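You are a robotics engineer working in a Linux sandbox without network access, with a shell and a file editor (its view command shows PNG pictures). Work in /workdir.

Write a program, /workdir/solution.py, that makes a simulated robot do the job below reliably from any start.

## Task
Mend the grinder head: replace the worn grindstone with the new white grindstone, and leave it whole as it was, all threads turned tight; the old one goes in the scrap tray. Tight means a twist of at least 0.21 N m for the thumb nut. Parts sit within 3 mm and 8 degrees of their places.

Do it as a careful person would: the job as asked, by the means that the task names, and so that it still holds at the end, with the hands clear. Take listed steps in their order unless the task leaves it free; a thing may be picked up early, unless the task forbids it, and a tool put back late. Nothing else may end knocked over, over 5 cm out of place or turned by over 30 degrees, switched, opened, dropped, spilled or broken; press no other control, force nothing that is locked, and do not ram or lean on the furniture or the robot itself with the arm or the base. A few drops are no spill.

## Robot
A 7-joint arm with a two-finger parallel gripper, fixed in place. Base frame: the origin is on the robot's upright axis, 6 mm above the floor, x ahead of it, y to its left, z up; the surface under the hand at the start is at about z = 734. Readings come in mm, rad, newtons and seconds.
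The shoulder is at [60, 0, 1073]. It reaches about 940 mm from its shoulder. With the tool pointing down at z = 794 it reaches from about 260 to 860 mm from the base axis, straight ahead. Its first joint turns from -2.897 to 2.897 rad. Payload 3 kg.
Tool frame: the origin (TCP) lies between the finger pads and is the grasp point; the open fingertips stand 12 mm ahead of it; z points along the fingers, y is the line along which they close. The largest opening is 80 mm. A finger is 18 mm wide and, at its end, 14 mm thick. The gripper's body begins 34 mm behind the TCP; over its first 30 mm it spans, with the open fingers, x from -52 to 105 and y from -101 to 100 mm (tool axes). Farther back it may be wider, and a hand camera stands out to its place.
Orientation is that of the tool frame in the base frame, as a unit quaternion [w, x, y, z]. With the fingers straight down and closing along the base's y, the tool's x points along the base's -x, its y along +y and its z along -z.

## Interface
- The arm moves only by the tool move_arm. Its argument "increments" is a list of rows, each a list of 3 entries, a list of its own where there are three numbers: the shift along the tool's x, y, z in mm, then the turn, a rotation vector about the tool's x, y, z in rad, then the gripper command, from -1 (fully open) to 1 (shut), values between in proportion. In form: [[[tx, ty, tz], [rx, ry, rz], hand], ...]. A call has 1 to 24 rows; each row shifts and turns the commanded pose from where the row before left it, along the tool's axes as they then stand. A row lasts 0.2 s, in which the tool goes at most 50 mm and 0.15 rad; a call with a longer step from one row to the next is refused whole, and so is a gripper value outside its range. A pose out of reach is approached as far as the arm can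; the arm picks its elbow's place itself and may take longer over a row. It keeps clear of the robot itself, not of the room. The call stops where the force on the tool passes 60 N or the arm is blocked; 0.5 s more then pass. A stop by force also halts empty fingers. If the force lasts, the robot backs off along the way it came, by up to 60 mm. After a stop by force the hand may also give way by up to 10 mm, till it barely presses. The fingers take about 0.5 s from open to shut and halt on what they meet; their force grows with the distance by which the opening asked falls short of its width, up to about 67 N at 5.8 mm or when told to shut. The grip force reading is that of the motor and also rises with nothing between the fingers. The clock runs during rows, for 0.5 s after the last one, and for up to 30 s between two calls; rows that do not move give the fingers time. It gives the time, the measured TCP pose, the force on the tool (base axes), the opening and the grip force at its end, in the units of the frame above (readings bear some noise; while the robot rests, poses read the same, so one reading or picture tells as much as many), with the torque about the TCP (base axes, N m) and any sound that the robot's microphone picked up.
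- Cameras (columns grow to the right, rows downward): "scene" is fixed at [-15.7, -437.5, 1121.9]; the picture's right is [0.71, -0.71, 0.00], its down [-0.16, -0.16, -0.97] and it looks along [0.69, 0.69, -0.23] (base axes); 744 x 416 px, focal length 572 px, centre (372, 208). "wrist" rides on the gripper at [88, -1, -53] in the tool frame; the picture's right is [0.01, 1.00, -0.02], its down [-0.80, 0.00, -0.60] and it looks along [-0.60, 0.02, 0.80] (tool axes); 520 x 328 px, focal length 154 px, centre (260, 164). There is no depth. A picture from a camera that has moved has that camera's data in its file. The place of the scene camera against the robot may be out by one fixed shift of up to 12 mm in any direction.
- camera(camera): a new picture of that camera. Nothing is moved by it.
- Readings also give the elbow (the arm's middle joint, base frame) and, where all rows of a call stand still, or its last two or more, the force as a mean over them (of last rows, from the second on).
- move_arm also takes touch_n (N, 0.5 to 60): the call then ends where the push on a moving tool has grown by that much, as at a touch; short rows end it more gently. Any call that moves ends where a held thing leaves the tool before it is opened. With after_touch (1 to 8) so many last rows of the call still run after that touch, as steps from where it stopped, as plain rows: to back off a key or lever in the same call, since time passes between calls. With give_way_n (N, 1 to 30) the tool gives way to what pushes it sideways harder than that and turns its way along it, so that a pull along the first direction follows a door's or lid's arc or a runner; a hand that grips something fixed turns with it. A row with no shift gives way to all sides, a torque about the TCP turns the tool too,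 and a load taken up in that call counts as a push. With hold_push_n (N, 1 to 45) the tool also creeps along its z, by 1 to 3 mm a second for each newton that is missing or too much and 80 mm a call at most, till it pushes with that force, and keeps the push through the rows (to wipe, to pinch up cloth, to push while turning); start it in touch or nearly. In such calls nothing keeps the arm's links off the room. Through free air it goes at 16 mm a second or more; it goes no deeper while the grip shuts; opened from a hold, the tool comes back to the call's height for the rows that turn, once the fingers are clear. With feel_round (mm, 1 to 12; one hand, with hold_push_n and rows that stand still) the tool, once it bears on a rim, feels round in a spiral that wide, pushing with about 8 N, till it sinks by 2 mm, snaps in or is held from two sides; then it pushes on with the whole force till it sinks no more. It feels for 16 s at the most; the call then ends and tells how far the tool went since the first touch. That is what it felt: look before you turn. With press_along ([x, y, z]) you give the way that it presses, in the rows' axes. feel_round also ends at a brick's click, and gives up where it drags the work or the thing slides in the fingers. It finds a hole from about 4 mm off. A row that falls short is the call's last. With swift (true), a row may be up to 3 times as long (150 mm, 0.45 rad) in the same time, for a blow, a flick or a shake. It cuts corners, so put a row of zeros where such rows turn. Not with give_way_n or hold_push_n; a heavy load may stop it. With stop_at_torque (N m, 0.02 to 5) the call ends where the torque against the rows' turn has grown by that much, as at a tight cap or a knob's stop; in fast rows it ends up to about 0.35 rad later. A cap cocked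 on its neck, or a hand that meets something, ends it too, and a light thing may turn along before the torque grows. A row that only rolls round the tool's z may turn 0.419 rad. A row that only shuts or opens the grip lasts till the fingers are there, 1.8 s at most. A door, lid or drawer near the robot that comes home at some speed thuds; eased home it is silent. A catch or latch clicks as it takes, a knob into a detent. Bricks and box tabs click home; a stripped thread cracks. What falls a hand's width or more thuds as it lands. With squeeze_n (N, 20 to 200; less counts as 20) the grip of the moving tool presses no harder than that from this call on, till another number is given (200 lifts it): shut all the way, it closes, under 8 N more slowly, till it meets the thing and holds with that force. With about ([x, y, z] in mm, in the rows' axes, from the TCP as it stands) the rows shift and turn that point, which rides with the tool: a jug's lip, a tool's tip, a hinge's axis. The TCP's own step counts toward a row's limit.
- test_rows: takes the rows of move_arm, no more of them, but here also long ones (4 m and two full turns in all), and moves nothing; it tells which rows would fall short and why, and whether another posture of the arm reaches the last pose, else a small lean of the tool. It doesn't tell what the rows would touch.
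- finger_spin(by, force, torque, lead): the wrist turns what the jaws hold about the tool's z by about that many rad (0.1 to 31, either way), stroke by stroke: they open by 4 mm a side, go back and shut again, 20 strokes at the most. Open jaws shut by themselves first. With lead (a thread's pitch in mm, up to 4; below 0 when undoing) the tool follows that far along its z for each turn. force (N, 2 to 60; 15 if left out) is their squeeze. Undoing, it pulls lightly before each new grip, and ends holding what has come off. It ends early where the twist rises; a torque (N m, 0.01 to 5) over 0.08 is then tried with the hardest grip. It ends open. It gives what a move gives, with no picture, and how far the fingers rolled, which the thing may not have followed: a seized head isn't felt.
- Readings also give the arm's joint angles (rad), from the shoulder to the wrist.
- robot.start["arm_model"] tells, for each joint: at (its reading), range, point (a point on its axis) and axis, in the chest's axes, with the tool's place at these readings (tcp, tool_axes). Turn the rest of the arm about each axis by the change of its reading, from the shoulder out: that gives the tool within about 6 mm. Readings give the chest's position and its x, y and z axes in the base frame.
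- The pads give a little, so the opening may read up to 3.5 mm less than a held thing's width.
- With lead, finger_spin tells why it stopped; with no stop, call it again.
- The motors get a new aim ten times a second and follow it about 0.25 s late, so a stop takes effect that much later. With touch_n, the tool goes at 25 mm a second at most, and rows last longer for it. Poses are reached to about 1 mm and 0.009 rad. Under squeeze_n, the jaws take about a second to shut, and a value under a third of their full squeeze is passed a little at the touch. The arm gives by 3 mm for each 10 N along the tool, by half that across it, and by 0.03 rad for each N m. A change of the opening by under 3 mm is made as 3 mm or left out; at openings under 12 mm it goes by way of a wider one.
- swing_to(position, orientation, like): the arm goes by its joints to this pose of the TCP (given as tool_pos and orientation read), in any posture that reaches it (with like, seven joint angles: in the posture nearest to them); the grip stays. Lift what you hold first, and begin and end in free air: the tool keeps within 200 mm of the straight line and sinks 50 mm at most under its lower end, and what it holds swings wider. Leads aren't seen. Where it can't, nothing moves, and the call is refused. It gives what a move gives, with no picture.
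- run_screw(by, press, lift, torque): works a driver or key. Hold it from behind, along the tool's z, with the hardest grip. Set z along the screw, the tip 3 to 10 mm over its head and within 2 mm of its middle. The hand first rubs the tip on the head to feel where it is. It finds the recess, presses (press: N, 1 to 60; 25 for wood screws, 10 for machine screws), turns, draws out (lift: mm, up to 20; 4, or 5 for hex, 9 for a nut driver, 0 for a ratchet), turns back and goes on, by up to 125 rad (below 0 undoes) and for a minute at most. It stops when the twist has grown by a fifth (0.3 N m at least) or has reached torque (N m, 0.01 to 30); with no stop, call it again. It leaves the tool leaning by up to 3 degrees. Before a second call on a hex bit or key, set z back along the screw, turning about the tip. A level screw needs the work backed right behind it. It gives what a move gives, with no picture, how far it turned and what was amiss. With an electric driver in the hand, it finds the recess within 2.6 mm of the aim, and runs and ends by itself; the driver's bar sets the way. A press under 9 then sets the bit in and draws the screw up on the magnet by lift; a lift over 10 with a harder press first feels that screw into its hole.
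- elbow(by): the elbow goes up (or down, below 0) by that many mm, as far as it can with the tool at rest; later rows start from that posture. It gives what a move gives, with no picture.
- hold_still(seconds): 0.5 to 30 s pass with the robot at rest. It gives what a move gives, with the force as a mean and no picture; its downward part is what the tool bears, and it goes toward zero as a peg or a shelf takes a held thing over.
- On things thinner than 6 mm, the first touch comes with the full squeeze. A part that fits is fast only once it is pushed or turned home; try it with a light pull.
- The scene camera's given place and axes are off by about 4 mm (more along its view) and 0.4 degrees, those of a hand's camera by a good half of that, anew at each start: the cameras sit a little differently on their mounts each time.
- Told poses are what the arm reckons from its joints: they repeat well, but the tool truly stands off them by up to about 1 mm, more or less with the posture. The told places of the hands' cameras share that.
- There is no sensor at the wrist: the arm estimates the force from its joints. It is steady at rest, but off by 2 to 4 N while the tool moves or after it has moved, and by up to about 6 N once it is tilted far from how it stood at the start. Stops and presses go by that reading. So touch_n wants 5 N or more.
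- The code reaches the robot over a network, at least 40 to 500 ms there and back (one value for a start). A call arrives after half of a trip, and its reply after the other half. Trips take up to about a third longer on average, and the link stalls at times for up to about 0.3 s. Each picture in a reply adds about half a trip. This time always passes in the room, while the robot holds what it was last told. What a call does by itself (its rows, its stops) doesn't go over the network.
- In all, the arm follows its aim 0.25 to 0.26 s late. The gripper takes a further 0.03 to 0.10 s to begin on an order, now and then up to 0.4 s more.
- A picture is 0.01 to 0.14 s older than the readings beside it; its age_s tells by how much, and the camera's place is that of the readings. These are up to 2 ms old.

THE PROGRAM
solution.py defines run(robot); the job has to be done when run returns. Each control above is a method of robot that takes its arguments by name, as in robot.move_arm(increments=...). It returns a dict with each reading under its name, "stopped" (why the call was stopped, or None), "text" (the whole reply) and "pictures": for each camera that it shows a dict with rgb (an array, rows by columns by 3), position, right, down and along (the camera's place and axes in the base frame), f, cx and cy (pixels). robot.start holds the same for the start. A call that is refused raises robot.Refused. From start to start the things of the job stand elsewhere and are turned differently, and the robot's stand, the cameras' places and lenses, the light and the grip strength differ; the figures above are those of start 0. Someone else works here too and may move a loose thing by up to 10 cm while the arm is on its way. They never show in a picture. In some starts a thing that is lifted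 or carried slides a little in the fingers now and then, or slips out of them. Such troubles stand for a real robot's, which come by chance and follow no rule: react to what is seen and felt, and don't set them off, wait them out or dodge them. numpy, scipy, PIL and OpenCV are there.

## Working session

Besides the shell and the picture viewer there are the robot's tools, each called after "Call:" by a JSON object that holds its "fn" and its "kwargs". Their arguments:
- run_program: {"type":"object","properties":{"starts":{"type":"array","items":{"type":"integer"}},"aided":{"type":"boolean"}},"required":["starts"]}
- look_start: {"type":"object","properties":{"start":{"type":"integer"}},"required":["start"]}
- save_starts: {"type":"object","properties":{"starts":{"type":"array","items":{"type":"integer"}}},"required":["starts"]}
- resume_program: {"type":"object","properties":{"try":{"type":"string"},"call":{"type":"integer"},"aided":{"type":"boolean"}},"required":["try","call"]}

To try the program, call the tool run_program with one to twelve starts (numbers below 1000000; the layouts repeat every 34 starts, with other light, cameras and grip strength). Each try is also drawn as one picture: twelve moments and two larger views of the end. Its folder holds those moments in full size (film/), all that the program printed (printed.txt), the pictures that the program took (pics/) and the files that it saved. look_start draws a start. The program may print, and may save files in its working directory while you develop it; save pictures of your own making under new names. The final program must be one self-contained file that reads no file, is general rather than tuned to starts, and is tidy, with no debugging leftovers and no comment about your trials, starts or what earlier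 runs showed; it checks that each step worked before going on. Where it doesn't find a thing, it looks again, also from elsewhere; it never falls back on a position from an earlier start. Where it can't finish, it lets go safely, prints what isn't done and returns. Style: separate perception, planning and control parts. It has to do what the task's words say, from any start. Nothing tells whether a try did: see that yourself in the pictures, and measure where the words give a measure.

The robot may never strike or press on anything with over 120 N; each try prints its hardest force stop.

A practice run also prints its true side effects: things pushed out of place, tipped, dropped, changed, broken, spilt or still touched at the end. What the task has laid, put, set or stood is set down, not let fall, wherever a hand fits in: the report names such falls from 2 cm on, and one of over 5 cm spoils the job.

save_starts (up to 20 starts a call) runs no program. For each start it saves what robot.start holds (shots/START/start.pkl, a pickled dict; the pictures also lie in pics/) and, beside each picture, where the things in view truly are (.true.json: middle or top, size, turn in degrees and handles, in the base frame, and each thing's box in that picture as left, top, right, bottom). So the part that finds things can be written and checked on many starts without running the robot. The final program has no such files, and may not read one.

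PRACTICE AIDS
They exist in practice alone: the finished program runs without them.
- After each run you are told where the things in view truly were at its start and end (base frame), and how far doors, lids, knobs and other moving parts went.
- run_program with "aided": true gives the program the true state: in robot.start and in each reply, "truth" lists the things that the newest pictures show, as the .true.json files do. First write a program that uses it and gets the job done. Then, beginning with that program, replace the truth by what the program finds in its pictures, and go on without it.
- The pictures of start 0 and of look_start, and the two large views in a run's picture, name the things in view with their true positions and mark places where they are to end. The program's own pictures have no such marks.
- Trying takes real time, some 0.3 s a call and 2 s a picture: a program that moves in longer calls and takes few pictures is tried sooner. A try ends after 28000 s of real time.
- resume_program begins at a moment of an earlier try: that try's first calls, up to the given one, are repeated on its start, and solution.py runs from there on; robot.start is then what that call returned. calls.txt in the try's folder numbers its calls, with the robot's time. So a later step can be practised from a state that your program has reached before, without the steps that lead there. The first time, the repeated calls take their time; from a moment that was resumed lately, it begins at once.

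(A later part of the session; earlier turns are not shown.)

```bash
cd /workdir && ls . dev src runs | head -120 && wc -l src/* dev/*.py && cat src/a_geometry.py src/b_parts.py
```

```text
.:
dev
pics
runs
shots
solution.py
src
start0

dev:
build.sh
bundle.py
debug.py
e1.py
e2.py
e3.py
e4.py
e5.py
e6.py
fitdims.py
lib0.py
mont.py
rect.py
sub.py
t1.py
t2.py
t3.py
t4.py
tl.py
x_capture.py

runs:
003_start0
004_start0
005_start0
006_start0
007_start0
008_start0
009_start0
010_start0
011_start0
012_start0
013_start13
013_start16
013_start2
013_start5
013_start7
013_start9
014_start16
014_start2
014_start5
014_start9
015_start16
015_start2
015_start5
015_start9
016_start1
016_start3
016_start7
016_start8

src:
a_geometry.py
b_parts.py
c_view.py
d_plan.py
e_control.py
f_job.py
  185 src/a_geometry.py
  128 src/b_parts.py
  305 src/c_view.py
  154 src/d_plan.py
  110 src/e_control.py
  419 src/f_job.py
   58 dev/bundle.py
   83 dev/debug.py
   30 dev/e1.py
   37 dev/e2.py
   15 dev/e3.py
   24 dev/e4.py
   23 dev/e5.py
   20 dev/e6.py
   68 dev/fitdims.py
   81 dev/lib0.py
   17 dev/mont.py
   15 dev/rect.py
    9 dev/sub.py
   10 dev/t1.py
   31 dev/t2.py
   14 dev/t3.py
   27 dev/t4.py
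   23 dev/tl.py
   20 dev/x_capture.py
 1906 total
"""Mends the grinder head: strips it, scraps the worn stone, fits the new one, closes it.

Lengths are in mm, angles in rad, poses are 4 x 4 matrices in the base frame.
The file has five parts: geometry, perception, planning, control and the job itself.
"""
from dataclasses import dataclass, replace

import cv2
import numpy as np
from scipy import ndimage
from scipy.spatial.transform import Rotation

# ======================================================================================
# Geometry
# ======================================================================================

UP = np.array([0.0, 0.0, 1.0])
FINGERTIP = 12.0                 # how far the fingertips stand ahead of the TCP
FULL_GAP = 80.0


def wrap(angle, period=2 * np.pi):
    """The equivalent angle that is nearest to zero."""
    return (angle + period / 2) % period - period / 2


def heading(angle):
    return np.array([np.cos(angle), np.sin(angle), 0.0])


def at_height(point, z):
    return np.array([point[0], point[1], z], float)


def apart(a, b):
    """Level distance between two points."""
    return float(np.hypot(a[0] - b[0], a[1] - b[1]))


def passes_at(start, end, point):
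    """How near a level way from start to end comes to a point."""
    way = end[:2] - start[:2]
    share = np.clip((point[:2] - start[:2]) @ way / (way @ way + 1e-9), 0, 1)
    return apart(start[:2] + share * way, point)


def pose(position=(0, 0, 0), turn=(0, 0, 0)):
    """A pose from a position and a rotation vector or matrix."""
    result = np.eye(4)
    turn = np.asarray(turn, float)
    result[:3, :3] = turn if turn.ndim == 2 else Rotation.from_rotvec(turn).as_matrix()
    result[:3, 3] = position
    return result


def upright(position, yaw=0.0):
    return pose(position, (0, 0, yaw))


def hand_pose(position, yaw, lean=0.0):
    """The tool pointing down, its camera looking towards yaw, its tip leant that way."""
    return upright(position, yaw) @ pose(turn=(0, np.pi - lean, 0))


def inverse(a):
    return pose(-a[:3, :3].T @ a[:3, 3], a[:3, :3].T)


def transform(a, points):
    return np.asarray(points, float) @ a[:3, :3].T + a[:3, 3]


def shifted(a, by):
    return pose(a[:3, 3] + by, a[:3, :3])


def lifted_to(a, z):
    return pose(at_height(a[:3, 3], z), a[:3, :3])


def turn_between(a, b):
    """Rotation vector, in the axes of a, that turns a into b."""
    return Rotation.from_matrix(a[:3, :3].T @ b[:3, :3]).as_rotvec()


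def yaw_of(a):
    """Heading of a part or of the hand, taken from its y axis, which leaning keeps level."""
    return float(np.arctan2(-a[0, 1], a[1, 1]))


def tilt_of(a):
    return float(np.arccos(np.clip(a[2, 2], -1, 1)))


def circle(radius, z, count):
    a = 2 * np.pi * np.arange(count) / count
    return np.column_stack([radius * np.cos(a), radius * np.sin(a), np.full(count, z)])


def level_grid(half_width, step):
    """Level offsets that fill a disc."""
    line = np.arange(-(half_width // step), half_width // step + 1) * step
    x, y = (v.ravel() for v in np.meshgrid(line, line))
    return np.column_stack([x, y, np.zeros_like(x)])[np.hypot(x, y) <= half_width + step / 2]


class Shape:
    """The edges by which a thing is recognised, and the upright cylinders that hide them."""

    SPACING = 2.5

    def __init__(self):
        self.points = np.zeros((0, 3))
        self.tangents = np.zeros((0, 3))
        self.solids = []
        self.flanks = []

    def _add(self, points, tangents):
        self.points = np.vstack([self.points, points])
        self.tangents = np.vstack([self.tangents, tangents])
        return self

    def arc(self, radius, z, x=0.0, y=0.0, middle=0.0, span=2 * np.pi):
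        count = max(int(span * 3), int(radius * span / self.SPACING))
        a = middle + span * ((np.arange(count) + 0.5) / count - 0.5)
        return self._add(
            np.column_stack([x + radius * np.cos(a), y + radius * np.sin(a), z + 0 * a]),
            np.column_stack([-np.sin(a), np.cos(a), 0 * a]))

    def line(self, start, end, spacing=SPACING):
        start, way = np.array(start, float), np.subtract(end, start)
        length = np.linalg.norm(way)
        count = max(4, int(length / spacing))
        share = (np.arange(count) + 1) / (count + 1)
        return self._add(start + np.outer(share, way), np.tile(way / length, (count, 1)))

    def polygon(self, sides, radius, z, first_corner, spacing=SPACING):
        corners = [radius * heading(first_corner + 2 * np.pi * k / sides) + z * UP
                   for k in range(sides + 1)]
        for start, end in zip(corners, corners[1:]):
            self.line(start, end, spacing)
        return self

    def solid(self, radius, bottom, top, x=0.0, y=0.0, flanks=False):
        self.solids.append((x, y, radius, bottom, top))
        if flanks:
            self.flanks.append(self.solids[-1])
        return self

    def include(self, other, x=0.0, z=0.0):
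        """Adds another shape that stands at (x, 0, z)."""
        self.solids += [(a + x, b, r, lo + z, hi + z) for a, b, r, lo, hi in other.solids]
        self.flanks += [(a + x, b, r, lo + z, hi + z) for a, b, r, lo, hi in other.flanks]
        return self._add(other.points + (x, 0, z), other.tangents)

    def seen_from(self, eye):
        """Edge points and tangents that are in sight of an eye given in the shape's frame."""
        points, tangents = [self.points], [self.tangents]
        for x, y, radius, bottom, top in self.flanks:
            distance = apart(eye, (x, y))
            if distance > 1.5 * radius:
                heights = np.arange(bottom + 1.5, top - 1, self.SPACING)
                for side in (-1, 1):
                    a = np.arctan2(eye[1] - y, eye[0] - x) + side * np.arccos(radius / distance)
                    points.append((x, y, 0) + radius * heading(a) + np.outer(heights, UP))
                    tangents.append(np.tile(UP, (len(heights), 1)))
        points, tangents = np.vstack(points), np.vstack(tangents)
        shown = ~self.hides(points, eye)
        return points[shown], tangents[shown]

    def hides(self, points, eye, margin=-0.4):
        ray = eye - points
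        rise = np.where(np.abs(ray[:, 2]) < 1e-6, 1e-6, ray[:, 2])
        run = np.sum(ray[:, :2] ** 2, axis=1) + 1e-9
        hidden = np.zeros(len(points), bool)
        for x, y, radius, bottom, top in self.solids:
            ends = (np.array([[bottom - margin], [top + margin]]) - points[:, 2]) / rise
            enter, leave = np.clip(np.sort(ends, axis=0), 0, 1)
            offset = points[:, :2] - (x, y)
            nearest = np.clip(-np.sum(offset * ray[:, :2], axis=1) / run, enter, leave)
            miss = np.linalg.norm(offset + nearest[:, None] * ray[:, :2], axis=1)
            hidden |= (leave > enter) & (miss < radius + margin)
        return hidden


# ======================================================================================
# The grinder's parts, at scale 1, with x along the line through the two studs
# ======================================================================================

STUD_OFFSET = 70.85
STUD_TOP = 100.6
SHAFT_TOP = 114.0
FLANGE_RADIUS = 51.6


def redness(rgb):
    return (rgb[..., 0] - rgb[..., 1:].max(-1)) / (rgb.sum(-1) + 30)


def red(rgb):
    return np.clip((redness(rgb) - 0.17) / 0.1, 0, 1)


def blue(rgb):
    return np.clip(((rgb[..., 2] - rgb[..., 0]) / (rgb.sum(-1) + 30) - 0.08) / 0.08, 0, 1)


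def bright(rgb):
    return np.log(rgb.min(-1) + 10)


def dark(rgb):
    return -np.log(rgb.max(-1) + 10)


@dataclass(frozen=True)
class Patch:
    """A level ring on a thing that has more of some tint than a wider circle round it."""
    tint: object
    inner: float
    outer: float
    around: float
    z: float


@dataclass(frozen=True, eq=False)
class Kind:
    shape: Shape
    patch: Patch
    symmetry: int                # in so many ways round it looks and fits the same
    radius: float
    height: float
    seat: float = 0.0            # height of its foot over the table when it is mounted
    entry: float = 0.0           # height of the shaft or studs that it slides over
    width: float = 0.0           # where it is gripped
    grip: tuple = (0.0, 0.0)     # TCP over its foot: a height that scales, and a fixed offset


def flange_shape(top):
    """The round flange with two pierced ears that the cover and the plate share."""
    shape, ear, neck = Shape(), 11.2, 10.2
    a, b = np.arcsin(neck / FLANGE_RADIUS), np.arcsin(neck / ear)
    for side in (-1, 1):
        x = side * STUD_OFFSET
        shape.arc(FLANGE_RADIUS, top, middle=side * np.pi / 2, span=np.pi - 2 * a)
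        shape.arc(ear, top, x, middle=np.pi * (side < 0), span=2 * np.pi - 2 * b)
        shape.arc(3.8, top, x)
        for y in (-neck, neck):
            shape.line((side * FLANGE_RADIUS * np.cos(a), y, top),
                       (x - side * ear * np.cos(b), y, top))
        shape.solid(ear, top - 7, top, x).solid(neck, top - 7, top, side * 56)
    return shape.solid(FLANGE_RADIUS, top - 7, top)


def stone_shape(furrows=()):
    shape = Shape().arc(40.5, 11.3).arc(11.9, 28.8).polygon(6, 6.6, 28.8, np.pi / 2)
    for sector in range(6):
        turn = upright((0, 0, 11.3), sector * np.pi / 3)
        for y, start, end in furrows:
            for bank in (y - 0.8, y + 0.8):
                shape.line(*transform(turn, [(start, bank, 0), (end, bank, 0)]), spacing=5)
    return shape.solid(40.5, 0, 11.3).solid(11.9, 11.3, 28.8)


def body_shape():
    """What stays bolted to the table: foot plate, bowl, spout, lugs, studs and shaft."""
    shape = Shape()
    corners = [(95.3 * x, 61.3 * y, 6.7) for x, y in ((1, 1), (-1, 1), (-1, -1), (1, -1))]
    for k in range(4):
        shape.line(corners[k - 1], corners[k])
    shape.solid(40, 0, 44).solid(FLANGE_RADIUS, 44, 70.7).solid(6, 70.7, SHAFT_TOP)
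    shape.solid(9, 28, 66, y=-80).solid(9, 48, 66, y=-62)
    for side in (-1, 1):
        shape.solid(14, 56, 70.7, side * 72).solid(12, 56, 70.7, side * 56)
        shape.solid(3.7, 70.7, STUD_TOP, side * STUD_OFFSET)
    return shape


COVER = Kind(
    flange_shape(7.3).arc(28.2, 49.7).arc(24.7, 49.7).solid(28.2, 7.3, 49.7, flanks=True),
    Patch(red, 30, 46, 90, 7.3), symmetry=2, radius=82, height=49.7,
    seat=78.4, entry=SHAFT_TOP + 3, width=56.3, grip=(49.7, -14))
PLATE = Kind(
    flange_shape(12.7).arc(24.3, 30).arc(17.6, 30).solid(24.3, 12.7, 30),
    Patch(dark, 0, 14, 21, 30), symmetry=2, radius=82, height=30,
    seat=65.7, entry=SHAFT_TOP + 3, width=47.6, grip=(12.7, 14))
AUGER = Kind(
    Shape().polygon(6, 6.6, 34.4, np.pi / 2, 1).arc(10.8, 34.4).arc(10.8, 0)
    .solid(10.8, 0, 34.4).solid(13, 6, 30),
    Patch(dark, 0, 4.5, 8.7, 34.4), symmetry=6, radius=14, height=34.4,
    seat=82.3, entry=SHAFT_TOP, width=28.3, grip=(34.4, -9))
WHITE_STONE = Kind(
    stone_shape([(0, 14, 38.6), (5.8, 15.7, 38.2), (11.6, 19, 36.5), (17.4, 22.7, 33.9)]),
    Patch(bright, 20, 36, 56, 11.3), symmetry=6, radius=40.5, height=28.8,
    seat=53.7, entry=SHAFT_TOP, width=24.1, grip=(60.3, -32))
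DISTANT_STONE = replace(WHITE_STONE, shape=stone_shape())
WORN_STONE = replace(DISTANT_STONE, patch=Patch(dark, 0, 4.5, 9.3, 28.8))
NUT = Kind(
    Shape().polygon(8, 14.5, 21.2, 0).polygon(8, 14.5, 7, 0).arc(3.3, 21.2).solid(13.8, 7, 21.2),
    Patch(dark, 0, 12, 32, 14), symmetry=8, radius=15, height=21.2,
    seat=85.7, entry=STUD_TOP, width=28.8, grip=(21.2, -6))
TRAY = Kind(
    Shape().polygon(4, 90, 30, np.pi / 4).polygon(4, 86, 1, np.pi / 4),
    Patch(blue, 20, 52, 105, 18), symmetry=4, radius=92, height=32)

BODY = body_shape()
HEAD = Kind(
    body_shape().include(COVER.shape, z=COVER.seat)
    .solid(15, 86, 110, STUD_OFFSET).solid(15, 86, 110, -STUD_OFFSET),
    Patch(red, 30, 46, 135, COVER.seat + 7), symmetry=1, radius=100,
    height=COVER.seat + COVER.height)
```

```bash
cd /workdir && cat src/c_view.py
```

```text
# ======================================================================================
# Perception
# ======================================================================================

MOUNT_PLAY = (2.0, 2.0, 3.5, 0.006, 0.006, 0.006)     # of the wrist camera on its bracket


def sample(image, pixels):
    """Interpolated values of an image with channels; zero outside it."""
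    flat = np.nan_to_num(pixels.reshape(-1, 2)).T[::-1]
    values = [ndimage.map_coordinates(image[..., k], flat, order=1)
              for k in range(image.shape[2])]
    return np.stack(values, axis=-1).reshape(pixels.shape[:-1] + (image.shape[2],))


class View:
    """One picture, with its camera and, for the wrist camera, the hand that shows in it."""

    def __init__(self, picture, tool=None, gap=FULL_GAP, mount=None):
        axes = np.column_stack([picture["right"], picture["down"], picture["along"]])
        self.told = pose(picture["position"], Rotation.from_matrix(axes).as_matrix())
        self.camera = self.told if mount is None else self.told @ mount
        self.focal = picture["f"]
        self.centre = np.array([picture["cx"], picture["cy"]]) - 0.5
        self.tool, self.gap = tool, gap
        self.colour = cv2.GaussianBlur(np.asarray(picture["rgb"], np.float32), (0, 0), 0.7)
        dx = cv2.Sobel(self.colour, cv2.CV_32F, 1, 0, scale=1 / 8)
        dy = cv2.Sobel(self.colour, cv2.CV_32F, 0, 1, scale=1 / 8)
        xx, yy, xy = (dx * dx).sum(2), (dy * dy).sum(2), (dx * dy).sum(2)
        self.grain = float(np.percentile(xx + yy, 25)) * 8 + 1.0
        self.slopes = np.dstack([dx, dy])
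        # The direction of each edge as a doubled angle, of unit length where it is clear.
        self.edges = np.dstack([xx - yy, 2 * xy]) / (xx + yy + 2 * self.grain)[..., None]

    @property
    def eye(self):
        return self.camera[:3, 3]

    def pixel_size(self, point):
        return max(1.0, (point - self.eye) @ self.camera[:3, 2]) / self.focal

    def project(self, points, camera=None):
        camera = self.camera if camera is None else camera
        local = (points - camera[:3, 3]) @ camera[:3, :3]
        return self.centre + self.focal * local[..., :2] / np.maximum(local[..., 2:], 1.0)

    def project_edges(self, points, tangents):
        """Pixels of edge points, and the unit normals of the edges there."""
        pixels = self.project(points)
        along = self.project(points + 0.2 * tangents) - pixels
        along /= np.linalg.norm(along, axis=-1, keepdims=True) + 1e-12
        return pixels, np.stack([-along[..., 1], along[..., 0]], axis=-1)

    def colour_at(self, points):
        return sample(self.colour, self.project(points))

    def shows(self, points):
        """Which points are within the picture and not behind the hand."""
        pixels = self.project(points)
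        size = np.array(self.colour.shape[1::-1])
        shown = np.all((pixels > 3) & (pixels < size - 4), axis=-1)
        if self.tool is not None:
            to_tool = inverse(self.tool)
            eye = transform(to_tool, self.eye)
            ray = transform(to_tool, points) - eye + 1e-9
            for low, high in self._hand_boxes():
                a, b = (np.array(low) - eye) / ray, (np.array(high) - eye) / ray
                enter, leave = np.minimum(a, b).max(-1), np.maximum(a, b).min(-1)
                shown &= ~((enter < leave) & (enter < 1) & (leave > 0))
        return shown

    def _hand_boxes(self):
        half = self.gap / 2
        boxes = [((-35, -105, -120), (33, 105, -34))]
        for side in (-1, 1):
            boxes.append(((-10, side * (half - 1), -10), (11, side * (half + 16), 13)))
            boxes.append(((-11, side * (half + 5), -40), (12, side * (half + 27), -8)))
        return boxes

    def outline(self, shape, place, scale):
        """The edges of a shape at a pose that this picture shows, in the shape's frame."""
        points, tangents = shape.seen_from(transform(inverse(place), self.eye) / scale)
        shown = self.shows(transform(place, points * scale))
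        return points[shown], tangents[shown]

    def agreement(self, pixels, normals, edges=None):
        """Near 1 where the picture has a clear edge with that normal, near 0 where it has none."""
        edges = self.edges if edges is None else edges
        column = np.clip(np.rint(pixels[..., 0]), 0, edges.shape[1] - 1).astype(int)
        row = np.clip(np.rint(pixels[..., 1]), 0, edges.shape[0] - 1).astype(int)
        found = edges[row, column]
        nx, ny = normals[..., 0], normals[..., 1]
        return found[..., 0] * (nx * nx - ny * ny) + found[..., 1] * 2 * nx * ny

    def nearest_edges(self, pixels, normals, reach):
        """For each point, the offset along its normal to the likeliest edge, and a weight."""
        step = 0.5
        offsets = np.arange(-reach - step, reach + 1.5 * step, step)
        slopes = sample(self.slopes, pixels[:, None] + offsets[:, None] * normals[:, None])
        nx, ny = normals[:, 0, None, None], normals[:, 1, None, None]
        across = np.sum((slopes[..., :3] * nx + slopes[..., 3:] * ny) ** 2, axis=2)
        total = np.sum(slopes ** 2, axis=2)
        clear = (np.clip(2 * across - total, 0, None) / (total + self.grain))[:, 1:-1]
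        strength = np.sqrt(across)
        before, here, after = strength[:, :-2], strength[:, 1:-1], strength[:, 2:]
        peak = (here >= before) & (here > after)
        merit = peak * clear * np.sqrt(here) * np.exp(-(offsets[1:-1] / reach) ** 2)
        best = np.arange(len(pixels)), merit.argmax(1)
        bend = np.minimum(before[best] - 2 * here[best] + after[best], -1e-6)
        fine = np.clip(0.5 * (before[best] - after[best]) / bend, -0.5, 0.5)
        return offsets[1:-1][best[1]] + step * fine, (peak * clear)[best]


@dataclass
class Sighting:
    place: np.ndarray
    scale: float
    quality: float               # share of the expected edges that the pictures show
    mount: np.ndarray = None     # how the camera truly sits against its assumed pose


def fit_shape(views, shape, guess, scale, freedom, frame=None, scale_freedom=0.0,
              mount_freedom=(0,) * 6, reaches=(3, 2.5, 2, 2, 1.5, 1.5)):
    """Moves a shape from a guessed pose till its edges lie on those of the pictures.

    freedom tells how far it may be off along and about the axes of frame (or its own);
    mount_freedom tells the same for the camera on its bracket.
    """
    frame = guess if frame is None else frame
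    within = inverse(frame) @ guess
    spread = np.concatenate([freedom, [scale_freedom], mount_freedom])
    free = np.flatnonzero(spread)

    def unpack(state):
        v = np.zeros(len(spread))
        v[free] = state * spread[free]
        return frame @ pose(v[:3], v[3:6]) @ within, scale * (1 + v[6]), pose(v[7:10], v[10:])

    state, quality = np.zeros(len(free)), 0.0
    for reach in reaches:
        trials = [unpack(state + nudge) for nudge in [0, *(1e-3 * np.eye(len(free)))]]
        place, size, _ = trials[0]
        matrix, pull, matches = np.eye(len(free)), -state, []
        for view in views:
            points, tangents = view.outline(shape, place, size)
            if len(points) < 8:
                continue
            _, normals = view.project_edges(transform(place, points * size),
                                            tangents @ place[:3, :3].T)
            pixels, *nudged = [view.project(transform(p, points * s), view.camera @ mount)
                               for p, s, mount in trials]
            jacobian = np.sum((nudged - pixels) * normals, axis=2).T / 1e-3
            offset, clear = view.nearest_edges(pixels, normals, reach)
            weight = 2 * clear / (1 + (offset / (0.35 * reach)) ** 2)
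            matrix = matrix + jacobian.T @ (weight[:, None] * jacobian)
            pull = pull + jacobian.T @ (weight * offset)
            matches.append(clear * np.exp(-offset ** 2))
        if not matches:
            return Sighting(guess, scale, 0.0)
        state = state + np.linalg.solve(matrix, pull)
        quality = float(np.concatenate(matches).mean())
    place, size, mount = unpack(state)
    return Sighting(place, size, quality, mount)


def best_place(view, shape, scale, places, shifts, step):
    """Of all these places, each with all these shifts, the one whose edges the view shows best."""
    blur = max(0.7, 0.5 * step / view.pixel_size(places[0][:3, 3]))
    edges = cv2.GaussianBlur(view.edges, (0, 0), blur)
    best_score, best = -np.inf, places[0]
    for place in places:
        points, tangents = view.outline(shape, place, scale)
        if len(points) < 8:
            continue
        points = transform(place, points * scale)
        _, normals = view.project_edges(points, tangents @ place[:3, :3].T)
        scores = view.agreement(view.project(points + shifts[:, None]), normals, edges).mean(1)
        if scores.max() > best_score:
            best_score, best = scores.max(), shifted(place, shifts[scores.argmax()])
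    return best


def tint_contrast(view, tint, inside, outside, spots, evenness=0.0):
    """For each spot, how much more of a tint the inside points show than the outside ones."""
    tinted = tint(view.colour)[..., None]
    contrast = np.zeros(len(spots))
    for offsets, sign in ((inside, 1), (outside, -1)):
        points = spots[:, None] + offsets
        shown = view.shows(points)
        share = shown / np.maximum(shown.sum(1, keepdims=True), 1)
        values = sample(tinted, view.project(points))[..., 0]
        mean = np.sum(values * share, axis=1)
        spread = np.sqrt(np.sum((values - mean[:, None]) ** 2 * share, axis=1))
        contrast += np.where(shown.mean(1) > 0.4, sign * mean - evenness * spread, np.nan)
    return contrast


def peaks(spots, scores, least, spacing, count):
    """The best-scoring spots that lie well apart."""
    scores, found = np.nan_to_num(scores), []
    while len(found) < count and scores.max() > least:
        found.append(spots[scores.argmax()])
        scores[np.linalg.norm(spots - found[-1], axis=1) < spacing] = 0
    return found


def likely_spots(view, kind, scale, near, radius):
    """The few spots round a point where a thing's patch of colour seems to be."""
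    patch = kind.patch
    inside = np.vstack([circle(r, patch.z, 12) for r in np.linspace(patch.inner, patch.outer, 3)])
    outside = circle(patch.around, patch.z, 20)
    spots = near + level_grid(radius, max(patch.outer / 8, radius / 120, 1.5))
    contrast = tint_contrast(view, patch.tint, inside * scale, outside * scale, spots, 0.5)
    return peaks(spots, contrast, 0.1, max(patch.around, 25), 8)


def sightings(view, kind, scale, near, radius, yaws=None, sizes=(1.0,)):
    """Fits of a thing that stands upright round a point, the best first."""
    low, high = (0, 2 * np.pi / kind.symmetry) if yaws is None else yaws
    found = []
    for spot in likely_spots(view, kind, scale, near, radius):
        step = max(view.pixel_size(spot), kind.radius / 35)
        turns = [upright(spot, yaw) for yaw in np.arange(low, high, 1.5 * step / kind.radius)]
        shifts = level_grid(min(0.3 * kind.patch.around, 18) + 2 * step, step)
        for size in sizes:
            guess = best_place(view, kind.shape, scale * size, turns, shifts, step)
            found.append(fit_shape([view], kind.shape, guess, scale * size, (4, 4, 0, 0, 0, 0.1),
                                   scale_freedom=0.03 * (len(sizes) > 1)))
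    return sorted(found, key=lambda sighting: -sighting.quality)


def head_spots(views, shoulder, table_z):
    """Spots within the arm's reach that look like the red head from afar, the best first."""
    spots = at_height(shoulder, table_z) + level_grid(950, 10)
    spots = spots[np.linalg.norm(spots[:, :2] - shoulder[:2], axis=1) > 300]
    inside = np.vstack([circle(58, 7, 10), circle(40, 86, 10), circle(22, 105, 5),
                        circle(22, 122, 5)])
    outside = np.vstack([circle(135, 0, 16), circle(110, 70, 8), circle(80, 130, 8)])
    contrasts = np.array([tint_contrast(view, red, inside, outside, spots) for view in views])
    contrast = np.nansum(contrasts, axis=0) / (np.isfinite(contrasts).sum(0) + 0.5)
    return peaks(spots, contrast, 0.2, 200, 3)


def head_in_depth(views, rough):
    """The head from views at two distances, trying several heights for the table under it."""
    near, yaw, fits = views[-1], yaw_of(rough.place), []
    for rise in np.arange(-24, 25, 8):
        spot = rough.place[:3, 3] + rise * UP
        for seen in sightings(near, HEAD, 1.0, spot, 40, (yaw - 0.1, yaw + 0.1), (0.97, 1.04))[:1]:
            fits.append(fit_shape(views, HEAD.shape, seen.place, seen.scale, (6, 6, 6, 0, 0, 0.05),
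                                  scale_freedom=0.03, mount_freedom=MOUNT_PLAY))
    return max(fits, key=lambda fit: fit.quality, default=None)


class TableMap:
    """How much bare table there is round each cell of a grid."""

    CELL = 5

    def __init__(self, view, centre):
        line = np.arange(-500, 501, self.CELL)
        x, y = np.meshgrid(line, line)
        cells = centre + np.dstack([x, y, 0 * x])
        shown = view.shows(cells)
        tone = np.log(view.colour_at(cells) + 10)
        tone -= np.median(tone[shown & (np.hypot(x, y) < 200)], axis=0)
        shade = tone.mean(-1)
        hue = np.linalg.norm(cv2.blur(tone - shade[..., None], (3, 3)), axis=-1)
        steep = np.linalg.norm(np.gradient(cv2.blur(tone, (3, 3)), axis=(0, 1)), axis=(0, 3))
        plain = shown & (hue < 0.12) & (np.abs(shade) < 0.6) & (steep < 0.09)
        regions, _ = ndimage.label(ndimage.binary_opening(plain, iterations=2))
        bare = regions == np.bincount(regions[regions > 0], minlength=2)[1:].argmax() + 1
        self.cells = cells.reshape(-1, 3)
        self.room = ndimage.distance_transform_edt(np.pad(bare, 1))[1:-1, 1:-1].ravel() * self.CELL
        self.covered = (shown & ~bare).ravel()


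def turned_by_bore(views, place, scale):
    """The auger's pose, turned so that it matches the dark corners of its six-sided bore."""
    ring = np.vstack([circle(radius, AUGER.height, 120) for radius in (5.65, 6.15, 6.65)])
    wave = np.exp(6j * np.arctan2(ring[:, 1], ring[:, 0]))
    total = sum(view.colour_at(transform(place, ring * scale)).sum(1) @ wave for view in views)
    return place @ upright((0, 0, 0), np.angle(total) / 6)


def refit(views, kind, scale, guess, freedom, frame=None):
    """A close fit of a part whose pose is known to a few millimetres."""
    seen = fit_shape(views, kind.shape, guess, scale, freedom, frame,
                     reaches=(4, 3, 3, 2, 2, 2, 1.5, 1.5))
    if kind is AUGER:
        seen.place = turned_by_bore(views, seen.place, scale)
    return seen


def carried_place(view, kind, scale, guess):
    """Where a part hangs between the jaws, in which it may have slid or swung."""
    tool, freedom = view.tool, (3, 0.3, 3, 0, 0.05, 0.05)
    swung = [tool @ pose(turn=(0, angle, 0)) @ inverse(tool) @ guess
             for angle in np.arange(-0.4, 0.41, 0.05)]
    slides = level_grid(14, 1) @ np.array([tool[:3, 0], tool[:3, 2], tool[:3, 1]])
    kept, moved = (refit([view], kind, scale, start, freedom, tool)
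                   for start in (guess, best_place(view, kind.shape, scale, swung, slides, 1)))
    return moved if moved.quality > kept.quality + 0.08 else kept
```

```bash
cd /workdir && cat src/d_plan.py src/e_control.py
```

```text
# ======================================================================================
# Planning
# ======================================================================================

@dataclass(eq=False)
class Thing:
    name: str
    kind: Kind
    scale: float
    place: np.ndarray            # where it was last seen or left
    seat: np.ndarray = None      # where it belongs on the head
    mounted: bool = False
    held: np.ndarray = None      # its pose in the tool frame while it is gripped
    looks: np.ndarray = None     # the same, as the wrist camera alone made it out

    @property
    def spot(self):
        return self.place[:3, 3]

    @property
    def radius(self):
        return self.kind.radius * self.scale

    @property
    def height(self):
        return self.kind.height * self.scale

    @property
    def width(self):
        return self.kind.width * self.scale

    @property
    def open_gap(self):
        return min(FULL_GAP, self.width + 16)

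    def grip_point(self, place, lean=0.0):
        height, offset = self.kind.grip
        return transform(place, (height * self.scale + offset + 4 * abs(lean)) * UP)

    def turned_like(self, place, yaw):
        """Of the poses that look the same as place, the one whose heading is nearest to yaw."""
        return place @ upright((0, 0, 0), yaw - yaw_of(place)
                               - wrap(yaw - yaw_of(place), 2 * np.pi / self.kind.symmetry))


class Reach:
    """What the arm can get to, from its link lengths and the range of its last joint."""

    def __init__(self, start):
        model = start["arm_model"]
        shoulder, elbow, wrist = (np.array(model["point"][k]) for k in (0, 3, 4))
        self.shoulder = start["chest position"] + shoulder @ np.array(start["chest axes"])
        self.length = np.linalg.norm(elbow - shoulder) + np.linalg.norm(wrist - elbow)
        hand, axis = model["tcp"] - wrist, np.array(model["axis"][6])
        self.hand_length, self.hand_offset = abs(hand @ axis), np.linalg.norm(np.cross(hand, axis))
        self.mid_roll = -np.mean(model["range"][6])

    def bearing(self, point):
        return float(np.arctan2(point[1] - self.shoulder[1], point[0] - self.shoulder[0]))

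    def unwound_yaw(self, tool):
        """The hand's heading, counted so that the last joint stays within its range."""
        middle = self.bearing(tool[:3, 3]) + self.mid_roll
        return middle + wrap(yaw_of(tool) - middle)

    def allows(self, tool):
        way = tool[:3, 3] - self.hand_length * tool[:3, 2] - self.shoulder
        across = np.linalg.norm(np.cross(way, tool[:3, 2])) - self.hand_offset
        roll = wrap(yaw_of(tool) - self.bearing(tool[:3, 3]) - self.mid_roll)
        return np.hypot(way @ tool[:3, 2], across) < self.length - 10 and abs(roll) < 2.5

    def drawn_in(self, tool):
        """The pose moved towards the shoulder as far as it takes to reach it."""
        inward = -heading(self.bearing(tool[:3, 3]))
        poses = (shifted(tool, by * inward) for by in range(0, 300, 5))
        return next((candidate for candidate in poses if self.allows(candidate)), tool)


def pillars_of(shape, place, scale):
    """The room that a thing takes, as rows of x, y, radius and top."""
    rows = [(x, y, top, radius) for x, y, radius, _, top in shape.solids]
    rows = np.array(rows + [(*point, 2.0) for point in shape.points[::4]]) * scale
    tops = transform(place, rows[:, :3])
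    return np.column_stack([tops[:, :2], rows[:, 3], tops[:, 2]])


def hand_clearance(tool, gap, pillars):
    """The least distance from the gripper's body and fingers to any of the pillars."""
    body = [(x, y, -34) for x in np.linspace(-52, 105, 17) for y in np.linspace(-101, 101, 21)]
    fingers = [(x, side * (gap / 2 + y), z) for x in (-9, 0, 9) for side in (-1, 1)
               for y, z in ((0, FINGERTIP), (7, FINGERTIP), (14, FINGERTIP), (16, -10), (27, -25))]
    points = transform(tool, body + fingers)[:, None]
    beside = np.linalg.norm(points[..., :2] - pillars[:, :2], axis=-1) - pillars[:, 2]
    return float(np.maximum(beside, points[..., 2] - pillars[:, 3]).min())


def best_hand_pose(candidates, gap, pillars, reach, spot, yaw):
    """A reachable pose clear of the pillars, if possible upright, over spot and heading at yaw."""
    def merit(tool):
        return (min(hand_clearance(tool, gap, pillars), 14) - 15 * (np.pi - tilt_of(tool))
                - 0.15 * apart(tool[:3, 3], spot) - 2 * abs(wrap(yaw_of(tool) - yaw)))
    return max(filter(reach.allows, candidates), key=merit, default=None)


def plan_grip(thing, pillars, reach, yaw):
    """The hand's pose for gripping a thing that stands on the table."""
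    candidates = [hand_pose(thing.grip_point(thing.place, lean), yaw + turn, lean)
                  for turn in np.radians(np.arange(-180, 180, 15)) for lean in (0, 0.2, 0.35)]
    return best_hand_pose(candidates, thing.open_gap, pillars, reach, thing.spot, yaw)


def plan_release(thing, place, ways, pillars, reach, yaw):
    """Of so many ways round to bring a held thing to a place, the one that suits the hand."""
    candidates = [place @ upright((0, 0, 0), 2 * np.pi * k / ways) @ inverse(thing.held)
                  for k in range(ways)]
    tool = best_hand_pose(candidates, thing.open_gap, pillars, reach, place[:3, 3], yaw)
    return None if tool is None else tool @ thing.held


def plan_parking(thing, table, head, others, reach):
    """Bare table for a thing: near the head, in easy reach, with room for the hand round it."""
    def distance(point):
        return np.linalg.norm(table.cells[:, :2] - point[:2], axis=1)

    ahead = -transform(inverse(head.place), table.cells)[:, 1]
    fit = (distance(head.spot) > 205) & (ahead > 40) & (table.room > thing.radius + 10)
    fit &= (distance(reach.shoulder) > 330) & (distance(reach.shoulder) < reach.length)
    if not fit.any():
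        return None
    spare = np.min([table.room] + [distance(other.spot) - other.radius for other in others], 0)
    crowding = np.maximum(0, max(thing.radius + 20, 60) - spare)
    cost = distance(thing.seat[:3, 3]) - 0.2 * ahead + 8 * crowding
    return table.cells[np.where(fit, cost, np.inf).argmin()]


def plan_scrapping(stone, tray, pillars, reach):
    """The hand's pose for standing a stone level in the tray, leaning where that is far off."""
    play = max(0.0, 55 * tray.scale - stone.radius - 3)
    floor = shifted(tray.place, 4 * UP)
    offsets = [(0, 0, 0)] + [(x, y, 0) for x in (-play, 0, play) for y in (-play, 0, play)]
    yaw = reach.bearing(tray.spot)
    candidates = [hand_pose(stone.grip_point(floor @ pose(offset), lean), yaw + turn, lean)
                  for offset in offsets for turn in np.radians(np.arange(-90, 91, 15))
                  for lean in (0, 0.15, 0.25, 0.35, 0.45, 0.52)]
    return best_hand_pose(candidates, stone.open_gap, pillars, reach, tray.spot, yaw)


def search_pattern(step, rings):
    """Level offsets from the middle outward."""
    yield np.zeros(3)
    for ring in range(1, rings + 1):
        yield from circle(ring * step, 0, 6 * ring)


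# ======================================================================================
# Control
# ======================================================================================

ROWS_PER_CALL = 24
TURN_PER_ROW = 0.14
ROLL_PER_ROW = 0.41
SHUT = 0.0


class Setback(Exception):
    """A step did not work out."""


class Arm:
    """Moves the tool, and keeps track of the pose that the robot was last told."""

    def __init__(self, robot):
        self.robot = robot
        self.reading = robot.start
        self.reach = Reach(robot.start)
        self.aim = self.pose
        self.opening = self.gap
        self.mount = None

    @property
    def pose(self):
        w, x, y, z = self.reading["orientation"]
        return pose(self.reading["tool_pos"], Rotation.from_quat([x, y, z, w]).as_matrix())

    @property
    def height(self):
        return self.reading["tool_pos"][2]

    @property
    def gap(self):
        return self.reading["finger_gap"]

    @property
    def push(self):
        """The upward force on the tool."""
        return self.reading["force"][2]

    @property
    def twist(self):
        """The torque against tightening."""
        return self.reading["moment"][2]

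    def look(self, camera="wrist"):
        picture = self.robot.camera(camera=camera)["pictures"][camera]
        return View(picture, self.pose, self.gap, self.mount if camera == "wrist" else None)

    def run(self, steps, **options):
        """Runs steps of (shift, turn, opening) in the tool's axes; tells whether all of them ran."""
        for first in range(0, len(steps), ROWS_PER_CALL):
            batch = steps[first:first + ROWS_PER_CALL]
            rows = [[[float(v) for v in shift], [float(v) for v in turn],
                     float(np.clip(1 - 2 * gap / FULL_GAP, -1, 1))] for shift, turn, gap in batch]
            self.reading = self.robot.move_arm(increments=rows, **options)
            for shift, turn, self.opening in batch:
                self.aim = self.aim @ pose(shift, turn)
            if self.reading["stopped"] or np.linalg.norm((self.pose - self.aim)[:3, 3]) > 15:
                self.aim = self.pose
                return False
        return True

    def steps_between(self, start, end, step, gap):
        """A straight way in even steps, turning the way round that the last joint allows."""
        yaws = [self.reach.unwound_yaw(tool) for tool in (start, end)]
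        first, last = (upright((0, 0, 0), -yaw) @ pose(turn=tool[:3, :3])
                       for yaw, tool in zip(yaws, (start, end)))
        way, swing, tip = end[:3, 3] - start[:3, 3], yaws[1] - yaws[0], turn_between(first, last)
        count = int(max(np.linalg.norm(way) / step,
                        (abs(swing) + np.linalg.norm(tip)) / TURN_PER_ROW)) + 1
        poses = [upright(start[:3, 3] + share * way, yaws[0] + share * swing)
                 @ first @ pose(turn=share * tip) for share in np.linspace(0, 1, count + 1)]
        return [((inverse(a) @ b)[:3, 3], turn_between(a, b), gap)
                for a, b in zip(poses, poses[1:])]

    def move(self, *targets, step=45.0, gap=None):
        """Goes through free air by way of these poses."""
        gap = self.opening if gap is None else gap
        steps = [one for start, end in zip((self.aim, *targets), targets)
                 for one in self.steps_between(start, end, step, gap)]
        if not self.run(steps):
            raise Setback("the arm was stopped on its way")
        error = (inverse(self.aim) @ self.pose)[:3, 3]
        self.aim = self.aim @ pose(0.4 * error, 0.4 * turn_between(self.aim, self.pose))

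    def feel(self, target, force, step=2.0):
        """Goes slowly towards a pose; tells whether it touched something on the way."""
        return not self.run(self.steps_between(self.aim, target, step, self.opening), touch_n=force)

    def grip(self, gap):
        self.run(jaws(gap))


def jaws(gap):
    return [((0, 0, 0), (0, 0, 0), gap)]


def plunge(depth, gap=SHUT):
    return [((0, 0, depth), (0, 0, 0), gap)]


def roll(angle, gap=SHUT, per_row=ROLL_PER_ROW):
    count = int(np.ceil(abs(angle) / per_row))
    return [((0, 0, 0), (0, 0, angle / count), gap)] * count
```

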